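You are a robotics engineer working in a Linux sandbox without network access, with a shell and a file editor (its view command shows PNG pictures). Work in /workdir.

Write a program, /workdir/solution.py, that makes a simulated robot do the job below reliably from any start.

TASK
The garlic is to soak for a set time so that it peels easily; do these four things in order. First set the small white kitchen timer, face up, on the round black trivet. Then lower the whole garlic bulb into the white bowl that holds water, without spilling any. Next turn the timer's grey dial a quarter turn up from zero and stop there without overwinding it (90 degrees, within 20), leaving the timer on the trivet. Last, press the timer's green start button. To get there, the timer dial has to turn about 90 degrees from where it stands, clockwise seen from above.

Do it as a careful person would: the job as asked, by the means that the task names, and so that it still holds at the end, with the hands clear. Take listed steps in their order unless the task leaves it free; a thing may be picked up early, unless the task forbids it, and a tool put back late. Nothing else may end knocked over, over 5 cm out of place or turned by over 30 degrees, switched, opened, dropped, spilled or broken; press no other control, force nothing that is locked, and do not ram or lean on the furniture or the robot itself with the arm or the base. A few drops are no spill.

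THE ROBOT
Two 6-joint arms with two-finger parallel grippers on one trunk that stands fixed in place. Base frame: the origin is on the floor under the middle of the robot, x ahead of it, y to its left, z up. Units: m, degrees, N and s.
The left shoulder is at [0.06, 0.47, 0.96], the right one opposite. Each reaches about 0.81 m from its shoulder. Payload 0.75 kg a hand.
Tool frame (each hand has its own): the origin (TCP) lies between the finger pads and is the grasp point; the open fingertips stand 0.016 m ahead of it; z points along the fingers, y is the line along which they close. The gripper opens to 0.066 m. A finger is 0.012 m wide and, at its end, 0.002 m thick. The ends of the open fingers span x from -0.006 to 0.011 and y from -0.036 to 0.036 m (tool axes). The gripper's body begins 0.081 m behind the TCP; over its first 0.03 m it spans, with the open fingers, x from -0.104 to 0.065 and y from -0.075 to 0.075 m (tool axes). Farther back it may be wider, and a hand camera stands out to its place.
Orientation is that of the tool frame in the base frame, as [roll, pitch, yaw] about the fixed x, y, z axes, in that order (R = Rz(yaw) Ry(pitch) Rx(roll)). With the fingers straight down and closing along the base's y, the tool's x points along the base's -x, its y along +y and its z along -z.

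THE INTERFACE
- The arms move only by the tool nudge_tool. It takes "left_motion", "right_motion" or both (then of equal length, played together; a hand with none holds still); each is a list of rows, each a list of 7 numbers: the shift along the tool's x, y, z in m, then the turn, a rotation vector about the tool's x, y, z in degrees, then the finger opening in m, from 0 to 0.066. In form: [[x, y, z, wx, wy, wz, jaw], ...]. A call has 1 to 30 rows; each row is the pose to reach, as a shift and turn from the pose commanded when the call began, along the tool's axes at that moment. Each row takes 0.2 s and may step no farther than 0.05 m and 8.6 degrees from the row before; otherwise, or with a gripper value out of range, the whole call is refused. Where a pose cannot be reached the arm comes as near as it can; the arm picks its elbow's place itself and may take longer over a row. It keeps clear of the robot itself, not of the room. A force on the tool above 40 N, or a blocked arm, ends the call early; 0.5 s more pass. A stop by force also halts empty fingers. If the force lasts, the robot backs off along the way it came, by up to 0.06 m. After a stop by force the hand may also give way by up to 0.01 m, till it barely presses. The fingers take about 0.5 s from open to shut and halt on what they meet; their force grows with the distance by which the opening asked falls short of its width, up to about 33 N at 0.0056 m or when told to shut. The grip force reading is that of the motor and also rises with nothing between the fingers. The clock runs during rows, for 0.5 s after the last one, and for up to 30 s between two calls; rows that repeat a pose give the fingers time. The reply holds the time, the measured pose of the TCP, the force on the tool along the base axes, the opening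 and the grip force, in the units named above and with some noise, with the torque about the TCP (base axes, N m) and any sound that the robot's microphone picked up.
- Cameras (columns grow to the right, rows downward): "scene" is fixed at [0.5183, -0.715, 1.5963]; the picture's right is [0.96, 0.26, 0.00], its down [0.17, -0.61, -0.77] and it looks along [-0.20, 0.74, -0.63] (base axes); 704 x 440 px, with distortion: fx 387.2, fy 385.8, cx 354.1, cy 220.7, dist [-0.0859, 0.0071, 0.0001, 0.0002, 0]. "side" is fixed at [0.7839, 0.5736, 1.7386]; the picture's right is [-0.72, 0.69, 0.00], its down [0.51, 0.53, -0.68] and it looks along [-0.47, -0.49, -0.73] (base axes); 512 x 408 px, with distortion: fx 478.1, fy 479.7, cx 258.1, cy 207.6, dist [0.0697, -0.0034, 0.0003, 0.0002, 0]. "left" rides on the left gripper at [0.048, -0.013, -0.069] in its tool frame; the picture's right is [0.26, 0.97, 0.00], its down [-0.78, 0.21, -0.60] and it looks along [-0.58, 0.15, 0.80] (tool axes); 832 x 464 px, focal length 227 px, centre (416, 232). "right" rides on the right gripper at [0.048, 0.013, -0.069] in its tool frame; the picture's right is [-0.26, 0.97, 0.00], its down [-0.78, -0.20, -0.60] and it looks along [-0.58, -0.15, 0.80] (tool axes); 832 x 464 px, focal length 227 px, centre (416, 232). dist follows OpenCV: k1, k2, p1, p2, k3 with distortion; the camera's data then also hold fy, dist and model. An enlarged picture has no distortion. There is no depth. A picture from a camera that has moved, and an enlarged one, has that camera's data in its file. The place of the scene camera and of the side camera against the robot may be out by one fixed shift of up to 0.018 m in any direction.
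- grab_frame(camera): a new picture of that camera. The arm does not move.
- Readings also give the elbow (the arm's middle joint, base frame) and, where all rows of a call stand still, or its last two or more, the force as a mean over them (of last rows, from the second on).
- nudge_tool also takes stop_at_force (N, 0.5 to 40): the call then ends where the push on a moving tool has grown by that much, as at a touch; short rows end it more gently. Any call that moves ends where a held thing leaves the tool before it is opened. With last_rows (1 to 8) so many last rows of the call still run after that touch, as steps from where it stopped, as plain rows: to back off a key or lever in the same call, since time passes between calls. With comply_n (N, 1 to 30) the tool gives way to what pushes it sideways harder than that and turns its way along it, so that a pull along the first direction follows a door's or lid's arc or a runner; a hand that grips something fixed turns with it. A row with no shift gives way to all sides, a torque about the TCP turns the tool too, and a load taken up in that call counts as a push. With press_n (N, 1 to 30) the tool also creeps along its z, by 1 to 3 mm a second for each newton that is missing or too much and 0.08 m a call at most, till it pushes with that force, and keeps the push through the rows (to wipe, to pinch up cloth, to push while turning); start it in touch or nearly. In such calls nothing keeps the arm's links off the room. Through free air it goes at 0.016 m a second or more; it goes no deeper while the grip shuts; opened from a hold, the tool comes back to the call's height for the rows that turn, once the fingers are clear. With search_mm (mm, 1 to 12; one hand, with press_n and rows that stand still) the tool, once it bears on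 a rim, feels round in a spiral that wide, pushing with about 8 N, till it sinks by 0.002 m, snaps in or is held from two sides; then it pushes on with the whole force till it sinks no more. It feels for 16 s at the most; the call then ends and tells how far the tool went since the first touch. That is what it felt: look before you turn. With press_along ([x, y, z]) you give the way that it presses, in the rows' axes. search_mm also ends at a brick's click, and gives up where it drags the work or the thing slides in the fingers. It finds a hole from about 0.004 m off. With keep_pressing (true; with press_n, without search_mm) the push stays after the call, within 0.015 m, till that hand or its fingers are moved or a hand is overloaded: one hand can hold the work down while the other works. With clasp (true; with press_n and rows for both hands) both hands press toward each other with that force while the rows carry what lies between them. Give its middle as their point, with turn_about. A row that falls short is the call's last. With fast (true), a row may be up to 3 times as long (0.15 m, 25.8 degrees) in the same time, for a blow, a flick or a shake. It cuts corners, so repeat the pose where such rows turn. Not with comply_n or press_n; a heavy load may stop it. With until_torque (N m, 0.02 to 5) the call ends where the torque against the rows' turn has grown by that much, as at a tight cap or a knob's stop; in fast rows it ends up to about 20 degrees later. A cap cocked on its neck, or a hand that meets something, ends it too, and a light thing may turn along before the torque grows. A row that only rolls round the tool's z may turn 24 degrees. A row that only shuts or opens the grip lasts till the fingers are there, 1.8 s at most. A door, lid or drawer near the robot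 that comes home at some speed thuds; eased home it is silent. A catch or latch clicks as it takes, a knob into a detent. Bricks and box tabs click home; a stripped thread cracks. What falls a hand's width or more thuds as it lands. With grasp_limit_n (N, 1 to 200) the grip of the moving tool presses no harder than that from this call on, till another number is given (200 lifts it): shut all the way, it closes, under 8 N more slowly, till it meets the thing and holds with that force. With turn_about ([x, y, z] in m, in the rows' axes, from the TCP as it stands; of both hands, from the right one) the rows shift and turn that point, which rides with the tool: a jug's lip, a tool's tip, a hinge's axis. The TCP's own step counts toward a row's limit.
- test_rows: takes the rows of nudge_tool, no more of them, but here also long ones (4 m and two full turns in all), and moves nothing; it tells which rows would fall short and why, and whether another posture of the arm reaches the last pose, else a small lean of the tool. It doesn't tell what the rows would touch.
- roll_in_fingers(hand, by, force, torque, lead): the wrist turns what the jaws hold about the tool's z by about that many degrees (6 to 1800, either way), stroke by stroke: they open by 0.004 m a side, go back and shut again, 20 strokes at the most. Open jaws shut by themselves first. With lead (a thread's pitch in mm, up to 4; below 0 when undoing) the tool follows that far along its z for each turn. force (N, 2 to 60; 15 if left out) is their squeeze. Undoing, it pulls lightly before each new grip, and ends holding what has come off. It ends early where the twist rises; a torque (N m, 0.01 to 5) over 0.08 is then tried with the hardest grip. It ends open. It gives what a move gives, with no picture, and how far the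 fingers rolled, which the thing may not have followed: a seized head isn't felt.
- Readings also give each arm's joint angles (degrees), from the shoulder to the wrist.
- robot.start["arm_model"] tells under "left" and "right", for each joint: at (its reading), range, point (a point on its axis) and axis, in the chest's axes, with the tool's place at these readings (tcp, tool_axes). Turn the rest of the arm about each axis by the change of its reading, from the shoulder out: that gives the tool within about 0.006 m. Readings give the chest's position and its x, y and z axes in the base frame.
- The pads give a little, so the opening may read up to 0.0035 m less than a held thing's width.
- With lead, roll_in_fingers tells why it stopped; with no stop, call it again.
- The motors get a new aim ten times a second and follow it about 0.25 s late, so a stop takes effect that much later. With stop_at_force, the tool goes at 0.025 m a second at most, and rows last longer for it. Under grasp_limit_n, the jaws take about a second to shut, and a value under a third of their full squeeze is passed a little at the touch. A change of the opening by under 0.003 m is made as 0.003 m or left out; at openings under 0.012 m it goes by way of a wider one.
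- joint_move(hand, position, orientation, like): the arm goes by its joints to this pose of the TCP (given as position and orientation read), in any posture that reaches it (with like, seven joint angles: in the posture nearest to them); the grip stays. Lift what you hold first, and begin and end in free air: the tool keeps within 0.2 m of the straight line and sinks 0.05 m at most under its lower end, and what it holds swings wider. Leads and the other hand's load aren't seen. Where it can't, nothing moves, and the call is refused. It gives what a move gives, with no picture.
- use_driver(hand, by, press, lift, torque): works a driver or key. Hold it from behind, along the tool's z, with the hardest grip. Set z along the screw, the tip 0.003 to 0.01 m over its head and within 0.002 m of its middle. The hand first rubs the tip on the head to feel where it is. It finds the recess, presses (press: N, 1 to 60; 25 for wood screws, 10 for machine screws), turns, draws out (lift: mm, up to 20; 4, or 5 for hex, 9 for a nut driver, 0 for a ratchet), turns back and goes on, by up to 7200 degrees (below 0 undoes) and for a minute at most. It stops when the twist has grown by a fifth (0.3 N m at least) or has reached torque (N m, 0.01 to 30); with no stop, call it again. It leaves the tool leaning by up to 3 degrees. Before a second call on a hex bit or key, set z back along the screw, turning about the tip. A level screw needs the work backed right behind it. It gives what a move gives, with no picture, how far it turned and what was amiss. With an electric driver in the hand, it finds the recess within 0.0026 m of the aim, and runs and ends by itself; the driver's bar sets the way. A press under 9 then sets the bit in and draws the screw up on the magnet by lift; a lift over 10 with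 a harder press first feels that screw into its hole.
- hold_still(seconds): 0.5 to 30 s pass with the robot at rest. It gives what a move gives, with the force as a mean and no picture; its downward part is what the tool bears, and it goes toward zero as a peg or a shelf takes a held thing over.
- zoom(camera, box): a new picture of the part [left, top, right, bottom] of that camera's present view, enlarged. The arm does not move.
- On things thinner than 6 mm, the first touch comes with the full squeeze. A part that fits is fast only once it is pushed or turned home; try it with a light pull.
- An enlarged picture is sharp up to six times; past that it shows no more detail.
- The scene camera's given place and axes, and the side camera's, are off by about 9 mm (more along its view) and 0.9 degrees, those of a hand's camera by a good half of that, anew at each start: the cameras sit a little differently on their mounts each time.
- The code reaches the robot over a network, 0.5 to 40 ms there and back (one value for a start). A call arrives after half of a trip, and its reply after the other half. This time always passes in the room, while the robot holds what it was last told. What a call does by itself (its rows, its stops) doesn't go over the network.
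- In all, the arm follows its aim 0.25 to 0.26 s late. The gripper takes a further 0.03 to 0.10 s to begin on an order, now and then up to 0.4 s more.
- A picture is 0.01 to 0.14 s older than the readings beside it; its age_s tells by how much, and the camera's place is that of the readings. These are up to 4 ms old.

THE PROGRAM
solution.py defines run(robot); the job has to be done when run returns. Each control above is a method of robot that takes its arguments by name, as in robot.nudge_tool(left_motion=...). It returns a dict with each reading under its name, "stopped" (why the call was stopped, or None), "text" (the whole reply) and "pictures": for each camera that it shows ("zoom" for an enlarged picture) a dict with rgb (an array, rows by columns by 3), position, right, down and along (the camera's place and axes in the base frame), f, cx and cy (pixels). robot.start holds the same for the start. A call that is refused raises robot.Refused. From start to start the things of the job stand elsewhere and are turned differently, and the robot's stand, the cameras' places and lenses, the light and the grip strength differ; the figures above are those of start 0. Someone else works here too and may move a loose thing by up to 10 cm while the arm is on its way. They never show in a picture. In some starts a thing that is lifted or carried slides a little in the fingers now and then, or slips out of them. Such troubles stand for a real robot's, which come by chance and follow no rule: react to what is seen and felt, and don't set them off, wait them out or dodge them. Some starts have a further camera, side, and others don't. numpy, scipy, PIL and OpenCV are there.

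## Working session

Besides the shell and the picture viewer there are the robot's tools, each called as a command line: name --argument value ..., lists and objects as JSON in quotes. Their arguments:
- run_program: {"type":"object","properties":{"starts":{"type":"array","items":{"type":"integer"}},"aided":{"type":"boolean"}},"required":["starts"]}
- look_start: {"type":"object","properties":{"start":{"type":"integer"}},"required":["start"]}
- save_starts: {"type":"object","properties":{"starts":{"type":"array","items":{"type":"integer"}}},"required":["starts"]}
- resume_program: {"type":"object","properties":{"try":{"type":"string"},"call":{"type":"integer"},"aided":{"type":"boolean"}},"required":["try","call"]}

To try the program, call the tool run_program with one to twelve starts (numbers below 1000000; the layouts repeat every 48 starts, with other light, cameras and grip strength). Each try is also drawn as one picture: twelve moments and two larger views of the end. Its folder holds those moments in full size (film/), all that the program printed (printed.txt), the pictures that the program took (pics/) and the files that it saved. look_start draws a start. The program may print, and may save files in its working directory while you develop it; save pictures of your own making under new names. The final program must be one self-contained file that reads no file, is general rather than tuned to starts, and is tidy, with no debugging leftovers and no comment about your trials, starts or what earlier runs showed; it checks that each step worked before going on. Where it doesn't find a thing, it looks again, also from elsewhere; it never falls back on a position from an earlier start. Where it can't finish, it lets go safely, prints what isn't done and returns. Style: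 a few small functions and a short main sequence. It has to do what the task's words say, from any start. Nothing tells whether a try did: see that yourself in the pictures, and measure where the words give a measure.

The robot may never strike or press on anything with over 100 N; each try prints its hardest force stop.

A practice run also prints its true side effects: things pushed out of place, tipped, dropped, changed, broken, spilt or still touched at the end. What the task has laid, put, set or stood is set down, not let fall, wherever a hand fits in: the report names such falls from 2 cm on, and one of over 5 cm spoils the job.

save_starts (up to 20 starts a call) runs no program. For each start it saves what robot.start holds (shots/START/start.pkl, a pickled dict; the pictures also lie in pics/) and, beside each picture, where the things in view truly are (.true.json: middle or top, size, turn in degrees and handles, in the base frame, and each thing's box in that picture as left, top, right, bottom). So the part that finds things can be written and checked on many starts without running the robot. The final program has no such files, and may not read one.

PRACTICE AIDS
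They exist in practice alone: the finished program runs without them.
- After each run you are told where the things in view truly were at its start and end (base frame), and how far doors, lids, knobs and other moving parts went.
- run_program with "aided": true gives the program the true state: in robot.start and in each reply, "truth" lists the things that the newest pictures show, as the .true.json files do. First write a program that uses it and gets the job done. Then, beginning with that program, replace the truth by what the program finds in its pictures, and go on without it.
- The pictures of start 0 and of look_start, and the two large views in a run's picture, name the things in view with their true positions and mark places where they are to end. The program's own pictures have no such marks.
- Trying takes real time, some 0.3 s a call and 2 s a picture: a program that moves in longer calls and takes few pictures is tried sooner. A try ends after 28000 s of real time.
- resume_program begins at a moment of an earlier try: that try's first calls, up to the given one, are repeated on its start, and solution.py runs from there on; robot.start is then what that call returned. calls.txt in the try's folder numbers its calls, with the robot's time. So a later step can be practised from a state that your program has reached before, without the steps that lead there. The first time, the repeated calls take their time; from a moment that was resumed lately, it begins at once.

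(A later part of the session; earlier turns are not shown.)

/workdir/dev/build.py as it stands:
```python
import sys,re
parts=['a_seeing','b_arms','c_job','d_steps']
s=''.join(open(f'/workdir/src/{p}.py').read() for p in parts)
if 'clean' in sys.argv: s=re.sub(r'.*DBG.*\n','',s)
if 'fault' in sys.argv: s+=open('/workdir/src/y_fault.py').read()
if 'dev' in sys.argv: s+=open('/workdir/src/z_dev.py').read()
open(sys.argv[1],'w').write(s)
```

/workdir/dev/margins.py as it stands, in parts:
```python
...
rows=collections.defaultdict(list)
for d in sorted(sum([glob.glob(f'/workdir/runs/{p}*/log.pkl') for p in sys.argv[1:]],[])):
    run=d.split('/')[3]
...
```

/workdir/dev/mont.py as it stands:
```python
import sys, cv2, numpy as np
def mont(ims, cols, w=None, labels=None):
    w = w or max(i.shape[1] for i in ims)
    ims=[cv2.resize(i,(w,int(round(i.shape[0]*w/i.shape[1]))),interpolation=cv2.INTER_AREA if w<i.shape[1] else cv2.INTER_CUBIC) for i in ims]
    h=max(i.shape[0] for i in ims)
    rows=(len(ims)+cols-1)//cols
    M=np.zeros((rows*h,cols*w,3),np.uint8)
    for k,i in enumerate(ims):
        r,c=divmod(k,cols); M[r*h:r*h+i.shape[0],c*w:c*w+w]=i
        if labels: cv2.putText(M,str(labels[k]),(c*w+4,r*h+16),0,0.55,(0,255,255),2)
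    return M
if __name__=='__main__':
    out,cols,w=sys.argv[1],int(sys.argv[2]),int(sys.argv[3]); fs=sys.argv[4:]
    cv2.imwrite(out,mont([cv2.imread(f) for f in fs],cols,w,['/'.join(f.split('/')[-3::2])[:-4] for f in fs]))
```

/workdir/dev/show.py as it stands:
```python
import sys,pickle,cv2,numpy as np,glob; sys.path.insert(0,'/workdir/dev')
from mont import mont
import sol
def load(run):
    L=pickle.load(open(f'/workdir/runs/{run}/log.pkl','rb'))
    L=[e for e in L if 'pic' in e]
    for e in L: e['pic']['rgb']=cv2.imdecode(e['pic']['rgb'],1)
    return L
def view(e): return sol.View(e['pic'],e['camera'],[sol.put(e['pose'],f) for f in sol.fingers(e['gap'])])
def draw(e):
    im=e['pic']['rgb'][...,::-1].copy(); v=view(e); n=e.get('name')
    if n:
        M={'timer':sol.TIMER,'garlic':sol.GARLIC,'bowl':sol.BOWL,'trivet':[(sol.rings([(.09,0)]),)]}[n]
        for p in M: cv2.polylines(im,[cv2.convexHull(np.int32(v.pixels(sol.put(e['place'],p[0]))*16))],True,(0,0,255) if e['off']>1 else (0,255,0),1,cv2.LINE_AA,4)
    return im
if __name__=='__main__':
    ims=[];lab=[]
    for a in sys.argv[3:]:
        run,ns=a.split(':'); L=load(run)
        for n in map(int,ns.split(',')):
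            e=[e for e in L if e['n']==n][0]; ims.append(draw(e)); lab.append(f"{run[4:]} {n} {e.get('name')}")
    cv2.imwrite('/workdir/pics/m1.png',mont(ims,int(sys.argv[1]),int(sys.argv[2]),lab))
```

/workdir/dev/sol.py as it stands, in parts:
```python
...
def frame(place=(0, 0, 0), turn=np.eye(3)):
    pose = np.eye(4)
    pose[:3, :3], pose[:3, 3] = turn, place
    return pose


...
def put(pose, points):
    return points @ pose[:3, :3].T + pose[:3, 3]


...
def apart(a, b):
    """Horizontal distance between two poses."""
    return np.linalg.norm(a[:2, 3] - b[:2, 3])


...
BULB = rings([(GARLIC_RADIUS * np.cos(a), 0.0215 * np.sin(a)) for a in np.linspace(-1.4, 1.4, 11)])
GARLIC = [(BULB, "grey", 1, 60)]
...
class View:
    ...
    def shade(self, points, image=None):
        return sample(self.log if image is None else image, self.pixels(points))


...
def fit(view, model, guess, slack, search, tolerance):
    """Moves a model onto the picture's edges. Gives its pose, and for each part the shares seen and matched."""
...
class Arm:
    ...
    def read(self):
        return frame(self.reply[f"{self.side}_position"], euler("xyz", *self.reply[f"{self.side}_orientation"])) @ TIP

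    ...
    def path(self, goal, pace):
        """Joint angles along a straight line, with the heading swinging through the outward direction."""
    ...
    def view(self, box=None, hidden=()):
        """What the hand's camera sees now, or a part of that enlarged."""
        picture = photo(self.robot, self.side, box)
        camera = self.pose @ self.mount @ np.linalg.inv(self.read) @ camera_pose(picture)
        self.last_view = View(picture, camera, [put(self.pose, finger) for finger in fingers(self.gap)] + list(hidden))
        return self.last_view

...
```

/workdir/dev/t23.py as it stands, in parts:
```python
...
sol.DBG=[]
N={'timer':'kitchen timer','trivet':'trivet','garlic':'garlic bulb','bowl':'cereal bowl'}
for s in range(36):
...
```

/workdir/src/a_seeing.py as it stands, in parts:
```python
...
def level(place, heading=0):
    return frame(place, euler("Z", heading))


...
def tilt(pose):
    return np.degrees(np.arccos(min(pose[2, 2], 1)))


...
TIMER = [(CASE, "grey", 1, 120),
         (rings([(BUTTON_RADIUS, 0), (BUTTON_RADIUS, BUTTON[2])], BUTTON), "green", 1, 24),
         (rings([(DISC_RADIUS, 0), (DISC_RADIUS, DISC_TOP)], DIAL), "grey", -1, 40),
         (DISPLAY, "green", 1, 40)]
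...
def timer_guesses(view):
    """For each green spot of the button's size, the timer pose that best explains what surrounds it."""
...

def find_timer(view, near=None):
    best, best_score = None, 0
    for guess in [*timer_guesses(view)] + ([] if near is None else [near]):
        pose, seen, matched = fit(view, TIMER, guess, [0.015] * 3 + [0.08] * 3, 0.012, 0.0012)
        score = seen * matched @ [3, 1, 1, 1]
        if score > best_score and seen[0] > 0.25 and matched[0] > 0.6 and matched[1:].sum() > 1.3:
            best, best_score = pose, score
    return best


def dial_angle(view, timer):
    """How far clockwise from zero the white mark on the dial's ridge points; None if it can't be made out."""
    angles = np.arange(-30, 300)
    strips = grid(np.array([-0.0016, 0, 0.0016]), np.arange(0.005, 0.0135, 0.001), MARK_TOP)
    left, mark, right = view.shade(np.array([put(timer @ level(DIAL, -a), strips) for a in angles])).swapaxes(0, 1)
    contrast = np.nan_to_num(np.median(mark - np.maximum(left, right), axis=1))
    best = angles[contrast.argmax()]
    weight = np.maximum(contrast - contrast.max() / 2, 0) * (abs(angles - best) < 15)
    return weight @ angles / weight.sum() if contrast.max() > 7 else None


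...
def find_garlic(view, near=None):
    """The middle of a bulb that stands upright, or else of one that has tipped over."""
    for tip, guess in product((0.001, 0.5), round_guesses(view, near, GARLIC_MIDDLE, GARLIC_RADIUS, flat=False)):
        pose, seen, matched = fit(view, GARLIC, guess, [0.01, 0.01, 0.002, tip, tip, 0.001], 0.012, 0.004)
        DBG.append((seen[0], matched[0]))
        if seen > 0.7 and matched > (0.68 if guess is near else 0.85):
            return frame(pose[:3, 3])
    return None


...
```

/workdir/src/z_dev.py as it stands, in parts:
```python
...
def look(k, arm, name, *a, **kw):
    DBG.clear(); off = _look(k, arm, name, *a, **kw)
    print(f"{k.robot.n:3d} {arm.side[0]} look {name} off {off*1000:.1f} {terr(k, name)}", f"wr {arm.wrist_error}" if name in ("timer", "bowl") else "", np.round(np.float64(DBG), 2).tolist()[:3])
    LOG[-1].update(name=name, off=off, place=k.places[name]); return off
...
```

```bash
cd /workdir && cat > dev/t33.py <<'E'
import sys,glob,re,collections; sys.path.insert(0,'/workdir/dev')
from show import *
from sol import *
import warnings; warnings.simplefilter('ignore')
np.set_printoptions(precision=2,suppress=True,linewidth=200)
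rng=np.random.default_rng(0); pos=[];neg=[]
def ev(v,g,tip):
    p,s,m=fit(v,GARLIC,g,[0.01,0.01,0.002,tip,tip,0.001],0.012,0.004)
    c=np.nanpercentile(v.shade(put(p,0.7*BULB)),10)-np.nanpercentile(v.shade(put(p,1.4*BULB)),10)
    return round(s[0],2),round(m[0],2),round(float(c),0),p
for d in sorted(sum([glob.glob(f'/workdir/runs/{p}*/log.pkl') for p in ('016','017','018','019','02')],[])):
    run=d.split('/')[3]
    for e in load(run):
        if e.get('name')!='garlic' or not e['truth']: continue
        v=view(e); t=e['truth']['garlic bulb']
        if apart(e['place'],frame(t['centre']))>0.015 or t['tilt']>10: continue
        pos.append((*ev(v,e['place'],0.001)[:3],run,e['n']))
        for k in range(4):
            a=rng.uniform(0,6.28); r=rng.uniform(0.03,0.1); g=frame((r*np.cos(a),r*np.sin(a),0))@e['place']
            s,m,c,p=ev(v,g,[0.001,0.5][k%2])
            if s>0.7 and apart(p,e['place'])>0.006: neg.append((s,m,c,run,e['n'],round(apart(p,e['place']),3)))
print(len(pos),len(neg))
print('pos by m',sorted(pos,key=lambda x:x[1])[:10]); print('pos by c',sorted(pos,key=lambda x:x[2])[:8])
print('neg by m',sorted(neg,key=lambda x:-x[1])[:14]); print('neg c>10',sorted([n for n in neg if n[2]>10],key=lambda x:-x[1])[:10])
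E
python3 dev/t33.py | sed 's/np.float64//g'
```

```text
239 571
pos by m [((0.88), (0.49), 21.0, '020_start53', 100), ((0.88), (0.53), 34.0, '020_start53', 113), ((0.9), (0.59), 27.0, '020_start53', 73), ((0.92), (0.6), 31.0, '020_start53', 87), ((0.9), (0.65), 31.0, '020_start53', 127), ((1.0), (0.68), 39.0, '021_start79', 52), ((1.0), (0.8), 45.0, '021_start52', 49), ((1.0), (0.8), 33.0, '026_start14405', 46), ((1.0), (0.82), 40.0, '022_start100', 46), ((1.0), (0.82), 45.0, '022_start52', 49)]
pos by c [((0.88), (0.49), 21.0, '020_start53', 100), ((0.9), (0.59), 27.0, '020_start53', 73), ((0.92), (0.6), 31.0, '020_start53', 87), ((0.9), (0.65), 31.0, '020_start53', 127), ((1.0), (0.8), 33.0, '026_start14405', 46), ((0.88), (0.53), 34.0, '020_start53', 113), ((1.0), (0.68), 39.0, '021_start79', 52), ((1.0), (0.82), 40.0, '022_start100', 46)]
neg by m [((0.73), (0.82), 6.0, '017_start14', 71, (0.059)), ((0.8), (0.79), 6.0, '018_start19', 71, (0.069)), ((0.72), (0.77), 3.0, '017_start14', 67, (0.038)), ((1.0), (0.77), 30.0, '026_start14405', 46, (0.008)), ((0.83), (0.76), 7.0, '019_start25', 47, (0.049)), ((0.82), (0.76), 10.0, '019_start9', 46, (0.032)), ((0.77), (0.76), 8.0, '021_start53', 52, (0.048)), ((0.82), (0.76), 6.0, '021_start73', 61, (0.057)), ((0.73), (0.75), 4.0, '026_start19206', 172, (0.078)), ((1.0), (0.73), 11.0, '017_start14', 82, (0.037)), ((1.0), (0.73), 2.0, '017_start16', 101, (0.098)), ((0.73), (0.73), -5.0, '019_start0', 55, (0.066)), ((0.88), (0.72), 2.0, '020_start58', 41, (0.1)), ((0.75), (0.71), -2.0, '017_start14', 67, (0.072))]
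neg c>10 [((1.0), (0.77), 30.0, '026_start14405', 46, (0.008)), ((1.0), (0.73), 11.0, '017_start14', 82, (0.037)), ((0.8), (0.69), 17.0, '021_start79', 52, (0.033)), ((0.82), (0.63), 20.0, '017_start18', 85, (0.082)), ((1.0), (0.58), 18.0, '016_start12', 48, (0.05)), ((1.0), (0.57), 14.0, '016_start12', 48, (0.043)), ((0.88), (0.57), 23.0, '020_start30', 41, (0.042)), ((1.0), (0.57), 13.0, '021_start54', 63, (0.057)), ((1.0), (0.57), 23.0, '021_start73', 59, (0.104)), ((0.78), (0.55), 25.0, '017_start14', 82, (0.058))]
```

```bash
cd /workdir && cat dev/t23.py | head -30 && python3 dev/t23.py > /tmp/before.txt 2>&1; python3 - <<'E'
p='/workdir/src/a_seeing.py'; s=open(p).read()
old=s[s.index("def find_timer"):s.index("def dial_angle")]
new='''def find_timer(view, near=None):
    best, best_score = None, 0
    guesses = [(guess, 0.012) for guess in timer_guesses(view)]
    for guess, search in guesses + ([] if near is None else [(near, 0.012), (near, 0.004)]):
        pose, seen, matched = fit(view, TIMER, guess, [0.015] * 3 + [0.08] * 3, search, 0.0012)
        score = seen * matched @ [3, 1, 1, 1]
        if score > best_score and seen[0] > 0.2 and matched[0] > 0.45 and matched @ [3, 1, 1, 1] > 3.4:
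            best, best_score = pose, score
    return best


'''
s=s.replace(old,new)
s=s.replace('''        if seen > 0.7 and matched > (0.68 if guess is near else 0.85):
            return frame(pose[:3, 3])
''','''        if seen > 0.7 and matched > (0.58 if guess is near else 0.85):
            inside, around = (np.nanpercentile(view.shade(put(pose, size * BULB)), 10) for size in (0.7, 1.4))
            if inside > around + 20:
                return frame(pose[:3, 3])
''')
open(p,'w').write(s)
E
python3 dev/build.py dev/sol.py; python3 dev/t23.py > /tmp/after.txt 2>&1; tail -12 /tmp/before.txt | cut -c1-250; echo ------; tail -12 /tmp/after.txt | cut -c1-250
```

```text
import sys,time; sys.path.insert(0,'dev')
from show import *; from sol import *
import data
np.set_printoptions(precision=0,suppress=True,linewidth=200)
sol.DBG=[]
N={'timer':'kitchen timer','trivet':'trivet','garlic':'garlic bulb','bowl':'cereal bowl'}
for s in range(36):
    d,T=data.load(s); out=[]
    for c in ('scene','side'):
        if c not in d['pictures']: continue
        v=View(d['pictures'][c])
        for n in ('garlic','bowl'):
            p=THINGS[n][0](v)
            if p is None: out.append(f'{c}:{n}:none')
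            else:
                e=np.linalg.norm(v.at_height(v.pixels(p[:3,3]),THINGS[n][1])[:2]-T[N[n]]['centre'][:2])
                if e>.05: out.append(f'{c}:{n}:WRONG{p[:3,3]*1000}')
    if out: print(s,out)
H={True:[],False:[]}; miss=[]
for run in sorted(glob.glob('runs/01[56789]*')):
    for e in load(run[5:]):
        n=e.get('name')
        if n in('garlic','bowl') and (e['gap']>.06 or n=='garlic'):
            v=view(e); p=THINGS[n][0](v,e['places'][n]); c=e['truth'][N[n]]['centre']
            if p is None or np.linalg.norm(p[:2,3]-c[:2])>.025: miss.append((run[5:],e['n'],n))
            elif n=='bowl':
                sol.DBG.clear(); holds_garlic(v,p); H[bool(np.linalg.norm(np.subtract(e['truth']['garlic bulb']['centre'][:2],c[:2]))<0.05)].append(sol.DBG[0])
print(miss,{k:(len(x),min(x),max(x)) for k,x in H.items()})
0 ['scene:bowl:WRONG[526. 404. 997.]']
4 ['scene:bowl:WRONG[526. 363. 999.]']
21 ['scene:garlic:none']
25 ['scene:bowl:none']
26 ['side:garlic:none']
31 ['scene:garlic:none']
33 ['side:garlic:none']
[] {True: (29, np.float32(0.103326224), np.float32(0.15296416)), False: (75, np.float32(-0.0026406995), np.float32(0.011359724))}
------
0 ['scene:bowl:WRONG[526. 404. 997.]']
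4 ['scene:bowl:WRONG[526. 363. 999.]']
21 ['scene:garlic:none']
25 ['scene:bowl:none']
26 ['side:garlic:none']
31 ['scene:garlic:none']
33 ['side:garlic:none']
[] {True: (29, np.float32(0.103326224), np.float32(0.15296416)), False: (75, np.float32(-0.0026406995), np.float32(0.011359724))}
```

```bash
cd /workdir && python3 - <<'E'
p='/workdir/src/a_seeing.py'; s=open(p).read()
s=s.replace('''        if score > best_score and seen[0] > 0.2 and matched[0] > 0.45 and matched @ [3, 1, 1, 1] > 3.4:
''','''        case_fits = seen[0] > 0.25 and matched[0] > (0.6 if near is None else 0.45)
        if score > best_score and case_fits and matched[1:].sum() > 1.3:
''')
open(p,'w').write(s)
E
python3 dev/build.py dev/sol.py; cat > dev/t34.py <<'E'
import sys,glob,re,collections; sys.path.insert(0,'/workdir/dev')
from show import *
from sol import *
import warnings; warnings.simplefilter('ignore')
sol.DBG=[]
np.set_printoptions(precision=1,suppress=True,linewidth=200)
rng=np.random.default_rng(0); n=0; bad=0; none=0; nn=0
for d in sorted(sum([glob.glob(f'/workdir/runs/{p}*/log.pkl') for p in ('019','02')],[])):
    run=d.split('/')[3]
    for e in load(run):
        if e.get('name')!='timer': continue
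        v=view(e); near=e['places']['timer']; p=find_timer(v,near); n+=1
        if p is None: print('none',run,e['n']); continue
        if e['off']>1: print('now found',run,e['n'],(p-near)[:3,3]*1000,round(tilt(p),1)); continue
        if np.linalg.norm((p-e['place'])[:3,3])>0.003 and tilt(p)<1: print('differs',run,e['n'],(p-e['place'])[:3,3]*1000)
        if n%2: continue
        a=rng.uniform(0,6.28); r=rng.uniform(0.008,0.06); g=frame((r*np.cos(a),r*np.sin(a),0))@p@level((0,0,0),rng.normal(0,10))
        q=find_timer(v,g); nn+=1
        if q is None: none+=1
        elif np.linalg.norm((q-p)[:3,3])>0.004: bad+=1; print('BAD',run,e['n'],round(r,3),(q-p)[:3,3]*1000,round(apart(q,g),3))
print(n,nn,none,bad)
E
time python3 dev/t34.py
```

```text
none 019_start27 18
differs 020_start30 103 [ 1.2  1.1 -3. ]
now found 020_start32 83 [-0.5 -0.1  0.5] 0.3
now found 020_start34 88 [ 0.1 -0.9  0.5] 0.0
now found 021_start73 23 [ 0.1 -0.4  0. ] 0.3
now found 022_start58 73 [-0.1 -0.3  0.2] 0.5
differs 026_start14405 121 [ 0.9  0.7 -2.8]
683 339 34 0
real	1m51.439s
user	1m51.613s
sys	0m0.468s
```

```bash
cd /workdir && python3 dev/t7.py 4 5 6 10 17 31 33 2>&1 | tail -8; python3 dev/build.py solution.py dev; cat dev/sum.py | head -30; python3 -c "print([l+48*k for l,k in ((6,7),(5,11),(4,13),(31,17),(10,19),(17,23),(33,29),(2,31),(6,37),(5,41),(32,43))])"
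```

```text
4 r(-52,16)(25,16)s526 G l(0,52)(0,18)s575 W r(26,16)(-64,16)s537 P r(15,20)s526 1.8
5 r(-43,52)(39,52)s545 G l(0,52)(0,30)s534 W r(40,52)(-28,52)s536 P r(30,52)s535 1.8
6 ENDr(-30,52)(38,52)s544 G l(0,24)(0,30)s563 W ENDr(38,56)(-30,56)s530 P r(0,36)s530 1.8
10 r(-19,52)(36,52)s548 G l(0,20)(0,24)s527 W r(36,52)(-31,52)s537 P r(30,56)s534 1.8
17 ENDl(-31,48)(-45,48)s546 G l(0,16)(0,18)s463 W l(45,-0)(-45,0)s534 P l(0,8)s528 1.8
31 r(65,40)(36,40)s536 G l(-15,24)(0,18)s568 W r(36,52)(-54,52)s536 P r(30,44)s526 1.8
33 r(64,48)(-41,48)s552 G l(0,16)(0,18)s486 W ENDr(50,56)(-40,56)s559 P l(0,56)s532 1.8
import sys,re,glob,numpy as np
for pat in sys.argv[1:]:
  for f in sorted(glob.glob(f'/workdir/runs/{pat}*/trace.txt')):
    T=open(f).read().split('\n'); out=[]; yaw=None; Fm=0; last=''
    for l in T:
        m=re.search(r'F \[(.*?)\]',l)
        if m: Fm=max(Fm,np.linalg.norm([float(x) for x in m[1].split()])); last=l
        m=re.search(r'look timer off (?!inf).* yaw (-?\d+) true-err \[(.*?)\]',l)
        if m: yaw=m[1]
        m=re.search(r"dial (\S+) .*'now': ([\d.-]+)",l)
        if m: out.append(f'D{m[1]}/{m[2]}@{yaw}')
        elif l.startswith('    dial'): out.append('D'+l.split()[1])
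        m=re.search(r'holds (\w)\w+ \[(.*)\]',l)
        if m: out.append(f'H{float(m[2]):.2f}')
        m=re.search(r'^ *(\d+) \w look (\w+) off inf',l)
        if m: out.append(f'MISS{m[2][:3]}{m[1]}')
        m=re.search(r'grip 0 -> ([\d.]+)',l)
        if m: out.append(f"g{float(m[1]):.0f}({last.split()[1]}{re.search('sw(.*?) err',last)[1]})")
        if l.startswith('Setback'): out.append('['+l[9:][-70:].replace('; the commanded pose is now the measured one','')+']')
        if l.startswith(('Not','Trace')): out.append(l[:40])
        if 'click' in l: out.append('click'); ck=True
        if len(out) and out[-1]=='click' and ' move ' in l: out[-1]='click'+l.split()[-1]
    print(f.split('/')[-2],f'Fmax{Fm:.0f}',' '.join(out))
[342, 533, 628, 847, 922, 1121, 1425, 1490, 1782, 1973, 2096]
```

run_program --starts '[19206,342,533,628,847,922,1121,1425,1490,1782,1973,2096]' --aided true

```text
start 19206: the program ran to its end; ended at 192 s after 149 calls; force stops 1, the hardest at 40 N; side effects: none; picture: runs/027_start19206/film.png
truly, at the start (base frame, m): kitchen timer middle [0.637, -0.287, 0.931], turned 168.0 degrees; trivet middle [0.563, -0.044, 0.929], turned 67.0 degrees; garlic bulb middle [0.518, 0.117, 0.946], turned 2.0 degrees; cereal bowl middle [0.623, 0.284, 0.954], turned 18.0 degrees; timer dial middle [0.654, -0.272, 0.948], turned to 0.0 degrees (shut 0.0, open 300.0); timer start button middle [0.621, -0.263, 0.945], slid to -0.0 (shut 0.0, open 0.002)
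truly, at the end (base frame, m): kitchen timer middle [0.549, -0.054, 0.949], turned -102.0 degrees; trivet middle [0.562, -0.046, 0.929], turned 67.0 degrees; garlic bulb middle [0.638, 0.278, 0.964], turned 22.0 degrees; cereal bowl middle [0.623, 0.284, 0.954], turned 18.0 degrees; timer dial middle [0.535, -0.036, 0.966], turned to 88.0 degrees (shut 0.0, open 300.0); timer start button middle [0.525, -0.07, 0.963], slid to -0.0 (shut 0.0, open 0.002)
truly, parts that move: timer dial turns from 0 (shut) to 300 (open) degrees: 0 at the start, 0 to 88 on the way, 88 at the end; timer start button slides from 0 (shut) to 2 (open) mm: -0 at the start, -0 to 2.5 on the way, -0 at the end; kitchen scale tare button slides from 0 (shut) to 2 (open) mm: -0 at the start, -0 to -0 on the way, -0 at the end; left pan cupboard door turns from 0 (shut) to 108 (open) degrees: 0 at the start, 0 to 0 on the way, 0 at the end; top drawer slides from 0 (shut) to 475 (open) mm: 0 at the start, 0 to 0 on the way, 0 at the end
Setback: stopped in row 4 (right hand): the force on the tool passed its limit at 40 N (the readings are from

start 342: the program ran to its end; ended at 157 s after 106 calls; force stops 0; side effects: none; picture: runs/027_start342/film.png
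truly, at the start (base frame, m): kitchen timer middle [0.637, -0.287, 0.931], turned 168.0 degrees; trivet middle [0.563, -0.044, 0.929], turned 67.0 degrees; garlic bulb middle [0.518, 0.117, 0.946], turned 2.0 degrees; cereal bowl middle [0.623, 0.284, 0.954], turned 18.0 degrees; timer dial middle [0.654, -0.272, 0.948], turned to 0.0 degrees (shut 0.0, open 300.0); timer start button middle [0.621, -0.263, 0.945], slid to -0.0 (shut 0.0, open 0.002)
truly, at the end (base frame, m): kitchen timer middle [0.555, -0.062, 0.949], turned 77.0 degrees; trivet middle [0.563, -0.046, 0.929], turned 67.0 degrees; garlic bulb middle [0.637, 0.279, 0.964], turned 22.0 degrees; cereal bowl middle [0.623, 0.284, 0.954], turned 18.0 degrees; timer dial middle [0.57, -0.08, 0.966], turned to 87.9 degrees (shut 0.0, open 300.0); timer start button middle [0.58, -0.047, 0.963], slid to -0.0 (shut 0.0, open 0.002)
truly, parts that move: timer dial turns from 0 (shut) to 300 (open) degrees: 0 at the start, 0 to 87.9 on the way, 87.9 at the end; timer start button slides from 0 (shut) to 2 (open) mm: -0 at the start, -0 to 2.5 on the way, -0 at the end; kitchen scale tare button slides from 0 (shut) to 2 (open) mm: -0 at the start, -0 to -0 on the way, -0 at the end; left pan cupboard door turns from 0 (shut) to 108 (open) degrees: 0 at the start, 0 to 0 on the way, 0 at the end; top drawer slides from 0 (shut) to 475 (open) mm: 0 at the start, 0 to 0 on the way, 0 at the end

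start 533: the program ran to its end; ended at 184 s after 144 calls; force stops 0; side effects: none; picture: runs/027_start533/film.png
truly, at the start (base frame, m): kitchen timer middle [0.643, -0.289, 0.931], turned -114.0 degrees; trivet middle [0.64, -0.13, 0.929], turned -90.0 degrees; garlic bulb middle [0.533, 0.014, 0.946], turned 58.0 degrees; cereal bowl middle [0.566, 0.231, 0.954], turned -178.0 degrees; timer dial middle [0.632, -0.269, 0.948], turned to 0.0 degrees (shut 0.0, open 300.0); timer start button middle [0.616, -0.3, 0.945], slid to -0.0 (shut 0.0, open 0.002)
truly, at the end (base frame, m): kitchen timer middle [0.623, -0.14, 0.949], turned -23.0 degrees; trivet middle [0.638, -0.132, 0.929], turned -91.0 degrees; garlic bulb middle [0.58, 0.224, 0.963], turned 78.0 degrees; cereal bowl middle [0.566, 0.231, 0.954], turned -178.0 degrees; timer dial middle [0.603, -0.151, 0.966], turned to 88.3 degrees (shut 0.0, open 300.0); timer start button middle [0.635, -0.166, 0.963], slid to -0.0 (shut 0.0, open 0.002)
truly, parts that move: timer dial turns from 0 (shut) to 300 (open) degrees: 0 at the start, 0 to 88.3 on the way, 88.3 at the end; timer start button slides from 0 (shut) to 2 (open) mm: -0 at the start, -0 to 2.5 on the way, -0 at the end; left pan cupboard door turns from 0 (shut) to 108 (open) degrees: 0 at the start, 0 to 0 on the way, 0 at the end; top drawer slides from 0 (shut) to 475 (open) mm: 0 at the start, 0 to 0 on the way, 0 at the end
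Setback: the timer is not where it was.

start 628: the program ran to its end; ended at 151 s after 116 calls; force stops 0; side effects: none; picture: runs/027_start628/film.png
truly, at the start (base frame, m): kitchen timer middle [0.494, -0.347, 0.931], turned -124.0 degrees; trivet middle [0.505, -0.173, 0.929], turned 84.0 degrees; garlic bulb middle [0.648, 0.087, 0.946], turned -173.0 degrees; cereal bowl middle [0.507, 0.318, 0.954], turned -40.0 degrees; timer dial middle [0.487, -0.325, 0.948], turned to 0.0 degrees (shut 0.0, open 300.0); timer start button middle [0.466, -0.353, 0.945], slid to -0.0 (shut 0.0, open 0.002)
truly, at the end (base frame, m): kitchen timer middle [0.508, -0.172, 0.949], turned -32.0 degrees; trivet middle [0.505, -0.173, 0.929], turned 84.0 degrees; garlic bulb middle [0.513, 0.315, 0.963], turned -158.0 degrees; cereal bowl middle [0.507, 0.318, 0.954], turned -40.0 degrees; timer dial middle [0.486, -0.18, 0.966], turned to 88.6 degrees (shut 0.0, open 300.0); timer start button middle [0.515, -0.2, 0.963], slid to -0.0 (shut 0.0, open 0.002)
truly, parts that move: timer dial turns from 0 (shut) to 300 (open) degrees: 0 at the start, 0 to 88.6 on the way, 88.6 at the end; timer start button slides from 0 (shut) to 2 (open) mm: -0 at the start, -0 to 2.5 on the way, -0 at the end; top drawer slides from 0 (shut) to 475 (open) mm: 0 at the start, 0 to 0 on the way, 0 at the end

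start 847: the program ran to its end; ended at 247 s after 200 calls; force stops 0; side effects: none; picture: runs/027_start847/film.png
truly, at the start (base frame, m): kitchen timer middle [0.513, -0.257, 0.931], turned 0.0 degrees; trivet middle [0.518, -0.028, 0.929], turned 5.0 degrees; garlic bulb middle [0.538, 0.134, 0.946], turned 149.0 degrees; cereal bowl middle [0.524, 0.281, 0.954], turned 7.0 degrees; timer dial middle [0.499, -0.275, 0.948], turned to 0.0 degrees (shut 0.0, open 300.0); timer start button middle [0.534, -0.277, 0.945], slid to -0.0 (shut 0.0, open 0.002); lid middle [0.705, 0.37, 1.187], turned -120.0 degrees; jar lid middle [0.705, 0.525, 1.02], turned -130.0 degrees; sunflower oil bottle middle [0.705, 0.37, 1.056], turned -120.0 degrees
truly, at the end (base frame, m): kitchen timer middle [0.512, -0.013, 0.949], turned -11.0 degrees; trivet middle [0.518, -0.03, 0.929], turned 3.0 degrees; garlic bulb middle [0.53, 0.277, 0.963], turned 176.0 degrees; cereal bowl middle [0.524, 0.281, 0.954], turned 7.0 degrees; timer dial middle [0.494, -0.028, 0.966], turned to 85.4 degrees (shut 0.0, open 300.0); timer start button middle [0.528, -0.036, 0.963], slid to -0.0 (shut 0.0, open 0.002); lid middle [0.705, 0.37, 1.187], turned -120.0 degrees; jar lid middle [0.705, 0.525, 1.02], turned -130.0 degrees
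truly, parts that move: timer dial turns from 0 (shut) to 300 (open) degrees: 0 at the start, 0 to 85.4 on the way, 85.4 at the end; timer start button slides from 0 (shut) to 2 (open) mm: -0 at the start, -0 to 2.5 on the way, -0 at the end; kitchen scale tare button slides from 0 (shut) to 2 (open) mm: -0 at the start, -0 to -0 on the way, -0 at the end; top drawer slides from 0 (shut) to 475 (open) mm: 0 at the start, 0 to 0 on the way, 0 at the end
Setback: the bowl can't be found.
Setback: the bowl can't be found.
Setback: the bowl can't be found.
Setback: the bowl can't be found.
Setback: the timer is not where it was.

start 922: the program ran to its end; ended at 172 s after 129 calls; force stops 0; side effects: none; picture: runs/027_start922/film.png
truly, at the start (base frame, m): kitchen timer middle [0.598, -0.213, 0.931], turned -82.0 degrees; trivet middle [0.555, 0.0, 0.929], turned -174.0 degrees; garlic bulb middle [0.474, 0.148, 0.946], turned -113.0 degrees; cereal bowl middle [0.566, 0.332, 0.954], turned -100.0 degrees; timer dial middle [0.578, -0.202, 0.948], turned to 0.0 degrees (shut 0.0, open 300.0); timer start button middle [0.581, -0.236, 0.945], slid to -0.0 (shut 0.0, open 0.002)
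truly, at the end (base frame, m): kitchen timer middle [0.547, -0.013, 0.949], turned -13.0 degrees; trivet middle [0.557, -0.002, 0.929], turned -175.0 degrees; garlic bulb middle [0.574, 0.329, 0.963], turned -90.0 degrees; cereal bowl middle [0.566, 0.332, 0.954], turned -100.0 degrees; timer dial middle [0.529, -0.027, 0.966], turned to 88.5 degrees (shut 0.0, open 300.0); timer start button middle [0.563, -0.037, 0.963], slid to -0.0 (shut 0.0, open 0.002)
truly, parts that move: timer dial turns from 0 (shut) to 300 (open) degrees: 0 at the start, 0 to 88.5 on the way, 88.5 at the end; timer start button slides from 0 (shut) to 2 (open) mm: -0 at the start, -0 to 2.5 on the way, -0 at the end; kitchen scale tare button slides from 0 (shut) to 2 (open) mm: -0 at the start, -0 to -0 on the way, -0 at the end; left pan cupboard door turns from 0 (shut) to 108 (open) degrees: 0 at the start, 0 to 0 on the way, 0 at the end; top drawer slides from 0 (shut) to 475 (open) mm: 0 at the start, 0 to 0 on the way, 0 at the end

start 1121: the program ran to its end; ended at 167 s after 127 calls; force stops 0; side effects: none; picture: runs/027_start1121/film.png
truly, at the start (base frame, m): kitchen timer middle [0.376, -0.118, 0.931], turned -93.0 degrees; trivet middle [0.396, 0.136, 0.929], turned -97.0 degrees; garlic bulb middle [0.464, 0.313, 0.946], turned -122.0 degrees; cereal bowl middle [0.4, 0.536, 0.954], turned -163.0 degrees; timer dial middle [0.359, -0.103, 0.948], turned to 0.0 degrees (shut 0.0, open 300.0); timer start button middle [0.355, -0.138, 0.945], slid to -0.0 (shut 0.0, open 0.002); kitchen scale tare button middle [0.569, -0.445, 0.939], slid to -0.0 (shut 0.0, open 0.002); kitchen scale middle [0.655, -0.39, 0.929], turned -90.0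 degrees
truly, at the end (base frame, m): kitchen timer middle [0.404, 0.14, 0.949], turned -97.0 degrees; trivet middle [0.396, 0.136, 0.929], turned -97.0 degrees; garlic bulb middle [0.408, 0.538, 0.963], turned -89.0 degrees; cereal bowl middle [0.4, 0.536, 0.954], turned -163.0 degrees; timer dial middle [0.388, 0.156, 0.966], turned to 89.2 degrees (shut 0.0, open 300.0); timer start button middle [0.381, 0.121, 0.963], slid to -0.0 (shut 0.0, open 0.002); lid middle [0.605, 0.57, 1.187], turned -120.0 degrees; sunflower oil bottle middle [0.605, 0.57, 1.056], turned -120.0 degrees; kitchen scale tare button middle [0.569, -0.445, 0.939], slid to -0.0 (shut 0.0, open 0.002); onion bowl middle [0.635, 0.445, 0.957], turned -90.0 degrees; jar lid middle [0.605, 0.725, 1.02], turned -130.0 degrees; kitchen scale middle [0.655, -0.39, 0.929], turned -90.0 degrees
truly, parts that move: timer dial turns from 0 (shut) to 300 (open) degrees: 0 at the start, 0 to 89.2 on the way, 89.2 at the end; timer start button slides from 0 (shut) to 2 (open) mm: -0 at the start, -0 to 2.5 on the way, -0 at the end; kitchen scale tare button slides from 0 (shut) to 2 (open) mm: -0 at the start, -0 to -0 on the way, -0 at the end; wall cupboard light button slides from 0 (shut) to 2 (open) mm: -0 at the start, -0 to -0 on the way, -0 at the end

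start 1425: the program ran to its end; ended at 159 s after 115 calls; force stops 0; side effects: none; picture: runs/027_start1425/film.png
truly, at the start (base frame, m): kitchen timer middle [0.567, -0.294, 0.931], turned 173.0 degrees; trivet middle [0.54, -0.03, 0.929], turned -90.0 degrees; garlic bulb middle [0.406, 0.165, 0.946], turned -164.0 degrees; cereal bowl middle [0.457, 0.324, 0.954], turned 33.0 degrees; timer dial middle [0.583, -0.278, 0.948], turned to 0.0 degrees (shut 0.0, open 300.0); timer start button middle [0.548, -0.272, 0.945], slid to -0.0 (shut 0.0, open 0.002); lid middle [0.705, 0.37, 1.187], turned -120.0 degrees; jar lid middle [0.705, 0.525, 1.02], turned -130.0 degrees; sunflower oil bottle middle [0.705, 0.37, 1.056], turned -120.0 degrees
truly, at the end (base frame, m): kitchen timer middle [0.534, -0.042, 0.949], turned 88.0 degrees; trivet middle [0.541, -0.03, 0.929], turned -90.0 degrees; garlic bulb middle [0.463, 0.32, 0.963], turned -143.0 degrees; cereal bowl middle [0.457, 0.324, 0.954], turned 33.0 degrees; timer dial middle [0.552, -0.057, 0.966], turned to 90.3 degrees (shut 0.0, open 300.0); timer start button middle [0.555, -0.022, 0.963], slid to -0.0 (shut 0.0, open 0.002); lid middle [0.705, 0.37, 1.187], turned -120.0 degrees; jar lid middle [0.705, 0.525, 1.02], turned -130.0 degrees; sunflower oil bottle middle [0.705, 0.37, 1.056], turned -120.0 degrees
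truly, parts that move: timer dial turns from 0 (shut) to 300 (open) degrees: 0 at the start, 0 to 90.3 on the way, 90.3 at the end; timer start button slides from 0 (shut) to 2 (open) mm: -0 at the start, -0 to 2.5 on the way, -0 at the end; kitchen scale tare button slides from 0 (shut) to 2 (open) mm: -0 at the start, -0 to -0 on the way, -0 at the end; left pan cupboard door turns from 0 (shut) to 108 (open) degrees: 0 at the start, 0 to 0 on the way, 0 at the end; top drawer slides from 0 (shut) to 475 (open) mm: 0 at the start, 0 to 0 on the way, 0 at the end

start 1490: the program ran to its end; ended at 152 s after 112 calls; force stops 0; side effects: none; picture: runs/027_start1490/film.png
truly, at the start (base frame, m): kitchen timer middle [0.335, -0.137, 0.931], turned 46.0 degrees; trivet middle [0.346, 0.055, 0.929], turned -90.0 degrees; garlic bulb middle [0.42, 0.19, 0.946], turned 175.0 degrees; cereal bowl middle [0.399, 0.42, 0.954], turned 49.0 degrees; timer dial middle [0.338, -0.16, 0.948], turned to 0.0 degrees (shut 0.0, open 300.0); timer start button middle [0.364, -0.136, 0.945], slid to -0.0 (shut 0.0, open 0.002); kitchen scale tare button middle [0.569, -0.545, 0.939], slid to -0.0 (shut 0.0, open 0.002); lid middle [0.605, 0.47, 1.187], turned -120.0 degrees; kitchen scale middle [0.655, -0.49, 0.929], turned -90.0 degrees; onion bowl middle [0.635, 0.345, 0.957], turned -90.0 degrees; sunflower oil bottle middle [0.605, 0.47, 1.056], turned -120.0 degrees; spoon rest middle [0.655, 0.21, 0.932], turned 2.0 degrees
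truly, at the end (base frame, m): kitchen timer middle [0.346, 0.059, 0.949], turned 70.0 degrees; trivet middle [0.346, 0.056, 0.929], turned -90.0 degrees; garlic bulb middle [0.409, 0.417, 0.963], turned -156.0 degrees; cereal bowl middle [0.399, 0.42, 0.954], turned 49.0 degrees; timer dial middle [0.358, 0.04, 0.966], turned to 87.9 degrees (shut 0.0, open 300.0); timer start button middle [0.372, 0.072, 0.963], slid to -0.0 (shut 0.0, open 0.002); lid middle [0.605, 0.47, 1.187], turned -120.0 degrees; sunflower oil bottle middle [0.605, 0.47, 1.056], turned -120.0 degrees; kitchen scale tare button middle [0.569, -0.545, 0.939], slid to -0.0 (shut 0.0, open 0.002); jar lid middle [0.605, 0.625, 1.02], turned -130.0 degrees; garlic paste jar middle [0.605, 0.625, 0.971], turned -130.0 degrees; onion bowl middle [0.635, 0.345, 0.957], turned -90.0 degrees; kitchen scale middle [0.655, -0.49, 0.929], turned -90.0 degrees; teaspoon middle [0.625, 0.55, 0.927], turned -10.0 degrees
truly, parts that move: timer dial turns from 0 (shut) to 300 (open) degrees: 0 at the start, 0 to 87.9 on the way, 87.9 at the end; timer start button slides from 0 (shut) to 2 (open) mm: -0 at the start, -0 to 2.5 on the way, -0 at the end; kitchen scale tare button slides from 0 (shut) to 2 (open) mm: -0 at the start, -0 to -0 on the way, -0 at the end

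start 1782: the program ran to its end; ended at 173 s after 133 calls; force stops 0; side effects: none; picture: runs/027_start1782/film.png
truly, at the start (base frame, m): kitchen timer middle [0.637, -0.287, 0.931], turned 168.0 degrees; trivet middle [0.563, -0.044, 0.929], turned 67.0 degrees; garlic bulb middle [0.518, 0.117, 0.946], turned 2.0 degrees; cereal bowl middle [0.623, 0.284, 0.954], turned 18.0 degrees; timer dial middle [0.654, -0.272, 0.948], turned to 0.0 degrees (shut 0.0, open 300.0); timer start button middle [0.621, -0.263, 0.945], slid to -0.0 (shut 0.0, open 0.002)
truly, at the end (base frame, m): kitchen timer middle [0.551, -0.061, 0.949], turned -105.0 degrees; trivet middle [0.561, -0.048, 0.929], turned 67.0 degrees; garlic bulb middle [0.639, 0.28, 0.963], turned 22.0 degrees; cereal bowl middle [0.623, 0.284, 0.954], turned 18.0 degrees; timer dial middle [0.537, -0.043, 0.966], turned to 88.4 degrees (shut 0.0, open 300.0); timer start button middle [0.526, -0.076, 0.963], slid to -0.0 (shut 0.0, open 0.002)
truly, parts that move: timer dial turns from 0 (shut) to 300 (open) degrees: 0 at the start, 0 to 88.4 on the way, 88.4 at the end; timer start button slides from 0 (shut) to 2 (open) mm: -0 at the start, -0 to 2.5 on the way, -0 at the end; kitchen scale tare button slides from 0 (shut) to 2 (open) mm: -0 at the start, -0 to -0 on the way, -0 at the end; left pan cupboard door turns from 0 (shut) to 108 (open) degrees: 0 at the start, 0 to 0 on the way, 0 at the end; top drawer slides from 0 (shut) to 475 (open) mm: 0 at the start, 0 to 0 on the way, 0 at the end

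start 1973: the program ran to its end; ended at 173 s after 136 calls; force stops 0; side effects: none; picture: runs/027_start1973/film.png
truly, at the start (base frame, m): kitchen timer middle [0.643, -0.289, 0.931], turned -114.0 degrees; trivet middle [0.64, -0.13, 0.929], turned -90.0 degrees; garlic bulb middle [0.533, 0.014, 0.946], turned 58.0 degrees; cereal bowl middle [0.566, 0.231, 0.954], turned -178.0 degrees; timer dial middle [0.632, -0.269, 0.948], turned to 0.0 degrees (shut 0.0, open 300.0); timer start button middle [0.616, -0.3, 0.945], slid to -0.0 (shut 0.0, open 0.002)
truly, at the end (base frame, m): kitchen timer middle [0.649, -0.125, 0.949], turned -26.0 degrees; trivet middle [0.638, -0.132, 0.929], turned -91.0 degrees; garlic bulb middle [0.582, 0.225, 0.963], turned 79.0 degrees; cereal bowl middle [0.566, 0.231, 0.954], turned -178.0 degrees; timer dial middle [0.628, -0.135, 0.966], turned to 88.5 degrees (shut 0.0, open 300.0); timer start button middle [0.659, -0.152, 0.963], slid to -0.0 (shut 0.0, open 0.002)
truly, parts that move: timer dial turns from 0 (shut) to 300 (open) degrees: 0 at the start, 0 to 88.5 on the way, 88.5 at the end; timer start button slides from 0 (shut) to 2 (open) mm: -0 at the start, -0 to 2.5 on the way, -0 at the end; left pan cupboard door turns from 0 (shut) to 108 (open) degrees: 0 at the start, 0 to 0 on the way, 0 at the end; top drawer slides from 0 (shut) to 475 (open) mm: 0 at the start, 0 to 0 on the way, 0 at the end
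Setback: the timer is not where it was.

start 2096: the program ran to its end; ended at 150 s after 107 calls; force stops 0; side effects: none; picture: runs/027_start2096/film.png
truly, at the start (base frame, m): kitchen timer middle [0.565, -0.341, 0.931], turned -116.0 degrees; trivet middle [0.54, -0.03, 0.929], turned -90.0 degrees; garlic bulb middle [0.438, 0.112, 0.946], turned 24.0 degrees; cereal bowl middle [0.541, 0.261, 0.954], turned 14.0 degrees; timer dial middle [0.555, -0.321, 0.948], turned to 0.0 degrees (shut 0.0, open 300.0); timer start button middle [0.538, -0.351, 0.945], slid to -0.0 (shut 0.0, open 0.002); lid middle [0.705, 0.37, 1.187], turned -120.0 degrees; jar lid middle [0.705, 0.525, 1.02], turned -130.0 degrees; sunflower oil bottle middle [0.705, 0.37, 1.056], turned -120.0 degrees
truly, at the end (base frame, m): kitchen timer middle [0.529, -0.046, 0.949], turned -15.0 degrees; trivet middle [0.539, -0.033, 0.929], turned -92.0 degrees; garlic bulb middle [0.548, 0.258, 0.963], turned 44.0 degrees; cereal bowl middle [0.541, 0.261, 0.954], turned 14.0 degrees; timer dial middle [0.511, -0.06, 0.966], turned to 86.6 degrees (shut 0.0, open 300.0); timer start button middle [0.544, -0.071, 0.963], slid to -0.0 (shut 0.0, open 0.002); lid middle [0.705, 0.37, 1.187], turned -120.0 degrees; jar lid middle [0.705, 0.525, 1.02], turned -130.0 degrees
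truly, parts that move: timer dial turns from 0 (shut) to 300 (open) degrees: 0 at the start, 0 to 86.6 on the way, 86.6 at the end; timer start button slides from 0 (shut) to 2 (open) mm: -0 at the start, -0 to 2.5 on the way, -0 at the end; kitchen scale tare button slides from 0 (shut) to 2 (open) mm: -0 at the start, -0 to -0 on the way, -0 at the end; left pan cupboard door turns from 0 (shut) to 108 (open) degrees: 0 at the start, 0 to 0 on the way, 0 at the end; top drawer slides from 0 (shut) to 475 (open) mm: 0 at the start, 0 to 0 on the way, 0 at the end
```

```bash
cd /workdir && python3 dev/sum.py 027 | cut -c1-420; grep -B9 -A3 "Setback" runs/027_start19206/trace.txt | cut -c1-140; grep -E "bowl" runs/027_start847/trace.txt | cut -c1-170 | head -16
```

```text
027_start1121 Fmax25 D-1.6/0.0@-97 g29(l-31 ln48) D1.6/0.9@-90 g54(l0 ln16) H0.13 D2.1/0.9@-87 g6(l43 ln4) D79.8/80.2@-97 g6(l-45 ln-0) D88.7/89.2@-100 D89.6/89.2@-100 g0(l1 ln8) click1
027_start1425 Fmax25 D-0.6/0.0@176 g6(r64 ln52) D-1.1/0.0@89 g55(l0 ln16) H0.12 D0.1/0.0@89 g30(r48 ln56) D88.7/90.3@88 D89.4/90.3@88 g0(l1 ln55) click1
027_start1490 Fmax29 D0.8/0.0@46 g29(r-3 ln32) D0.4/0.2@69 g54(l0 ln16) H0.11 D0.8/0.2@69 g6(l36 ln20) D87.1/87.9@68 D89.0/87.9@68 g0(l-1 ln16) click1
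027_start1782 Fmax36 D-1.4/0.0@167 g29(r-30 ln52) D1.4/0.1@-101 g55(l-0 ln24) H0.12 D0.2/0.1@-101 g29(r36 ln56) D66.6/66.9@-103 g6(r57 ln56) D87.6/88.4@-104 D88.8/88.4@-104 g0(r0 ln36) click1
027_start19206 Fmax35 D-0.9/0.0@168 g29(r-30 ln52) D2.2/0.0@-100 g54(l-0 ln24) H0.14 D1.4/0.0@-100 g29(r35 ln56) D66.5/64.7@-102 g6(r58 ln56) [ are from after the stop).] D67.9/66.4@-101 g6(r57 ln56) D87.7/88.0@-102 D88.0/88.0@-102 g0(r-0 ln36) click1
027_start1973 Fmax26 D3.3/0.0@-116 g6(r-47 ln52) D0.6/2.9@-21 g55(l-0 ln52) H0.12 D1.0/2.9@-21 g6(r37 ln52) D63.7/63.4@-26 g6(r-30 ln56) D90.3/88.5@-26 D89.7/88.5@-26 [the timer is not where it was.] D90.6/88.5@-28 g0(r15 ln56) click1
027_start2096 Fmax26 D-0.7/0.0@-118 g6(r-42 ln48) D-2.5/0.0@-10 g54(l0 ln16) H0.13 D-1.6/0.0@-10 g6(r37 ln52) D87.9/86.6@-15 D87.3/86.6@-15 g0(r15 ln40) click1
027_start342 Fmax32 D-0.7/0.0@167 g6(r60 ln56) D-0.3/0.0@79 g55(l-0 ln24) H0.14 D0.3/0.0@79 g29(r40 ln56) D86.2/87.9@77 D86.8/87.9@77 g0(l0 ln55) click1
027_start533 Fmax29 D0.8/0.0@-116 g6(r-43 ln52) D-0.4/1.1@-19 g55(l-0 ln52) H0.13 D-1.1/1.1@-19 MISStim79 [the timer is not where it was.] D-0.0/1.1@-20 g6(r40 ln56) D63.8/64.0@-22 g6(r-27 ln56) D89.8/88.3@-23 D88.9/88.3@-23 g0(r31 ln52) click1
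027_start628 Fmax30 D-0.6/0.0@-127 g6(r-52 ln16) D1.2/0.0@-31 g54(l0 ln52) H0.12 D1.7/0.0@-30 g6(r23 ln16) D89.1/88.6@-33 D87.2/88.6@-34 g0(r15 ln20) click1
027_start847 Fmax28 D0.5/0.0@1 g6(r65 ln44) D0.1/1.5@-9 g54(l-15 ln20) MISSbow61 MISSbow65 MISSbow68 [the bowl can't be found.] MISSbow85 MISSbow88 [the bowl can't be found.] MISSbow105 MISSbow108 [the bowl can't be found.] MISSbow125 MISSbow128 [the bowl can't be found.] H0.11 D-0.8/1.5@-9 g6(r37 ln52) D87.1/85.4@-14 D85.5/85.4@-14 [the timer is not where it was.] D86.9/85.4@-12 g0(r15 ln44) click1
027_start922 Fmax33 D-0.4/0.0@-82 g6(r-20 ln52) D-0.2/0.7@-10 MISSbow39 g55(l-0 ln16) H0.11 D-0.7/0.7@-11 g6(r36 ln56) D63.6/63.7@-13 g6(r-31 ln56) D90.9/88.5@-13 D89.8/88.5@-12 g0(r16 ln52) click1
 95 r look timer off 1.4 [549 -47 954] tilt 0.2 yaw -102 true-err [-2.5  7.5] -0.5 wr [ 2.1  1.1 -0.4] []
 96 r grip 22 -> 22.9 0.1N
 97 r move [535 -32 970] sw58 ln56 err [-0.3  0.8 -1.6] 0.2 F [9. 3. 6.] gap 22.9 s0.586 
 98 r move [534 -29 965] sw58 ln56 err [1.1 0.  4.9] 0.9 F [-30. -16.  -4.] gap 22.9 s0.586 
 99 r move [534 -29 965] sw58 ln56 err [-0.2  0.6 -0.1] 0.1 F [-7. -5.  3.] gap 22.9 s0.586 
100 r look timer off 0.2 [548 -47 954] tilt 0.2 yaw -102 true-err [-2.7  7.5] -0.2 wr [ 2.1  1.1 -0.5] []
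101 r grip 0 -> 6.1 33.0N
   !! 102 stopped in row 4 (right hand): the force on the tool passed its limit at 40 []
102 r move [534 -28 963] sw58 ln56 err [-0.5 -0.2  1.6] 0.3 F [-26. -14.  -6.] gap 6.1 s0.586 9
Setback: stopped in row 4 (right hand): the force on the tool passed its limit at 40 N (the readings are from after the stop); the commanded
103 r move [533 -28 965] sw58 ln56 err [ 0.2  0.1 -0.8] 0.4 F [26. 13.  9.] gap 6.1 s0.586 0
104 r grip 24 -> 24.1 0.0N
105 r move [ 538  -58 1022] sw60 ln56 err [-1.3  0.4  9.6] 1.2 F [-3. -1. -9.] gap 24.1 s0.592 
spot bowl [529 283 988] tilt 0.0 true-err [5.4 2.1]
  8 l look bowl off 13.0 [520 278 990] tilt 0.1 true-err [-4.2 -2.6] wr [2.1 2.5 0.7] [[0.75, 1.0]]
 39 l look bowl off 0.7 [520 278 990] tilt 0.1 true-err [-3.9 -2.6] wr [2.1 2.6 0.6] [[0.86, 1.0]]
 54 l look bowl off 2.2 [522 279 991] tilt 0.1 true-err [-2.  -1.6] wr [2.  2.6 0.8] [[0.32, 1.0]]
 61 l look bowl off inf [522 279 991] tilt 0.1 true-err [-2.  -1.6] wr [2.  2.6 0.8] [[0.85, 1.0], [0.84, 1.0], [0.67, 0.28]]
spot bowl [529 283 988] tilt 0.0 true-err [5.4 2. ]
 65 l look bowl off inf [529 283 988] tilt 0.0 true-err [5.4 2. ] wr [2.  2.6 0.8] [[0.75, 1.0], [0.75, 1.0], [1.0, 0.22]]
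spot bowl [522 314 988] tilt 0.0 true-err [-1.9 33.5]
 68 l look bowl off inf [522 314 988] tilt 0.0 true-err [-1.9 33.5] wr [2.  2.6 0.8] [[0.7, 1.0], [0.7, 1.0], [0.79, 0.25]]
spot bowl False
spot bowl False
spot bowl False
spot bowl False
spot bowl False
spot bowl False
Setback: the bowl can't be found.
```

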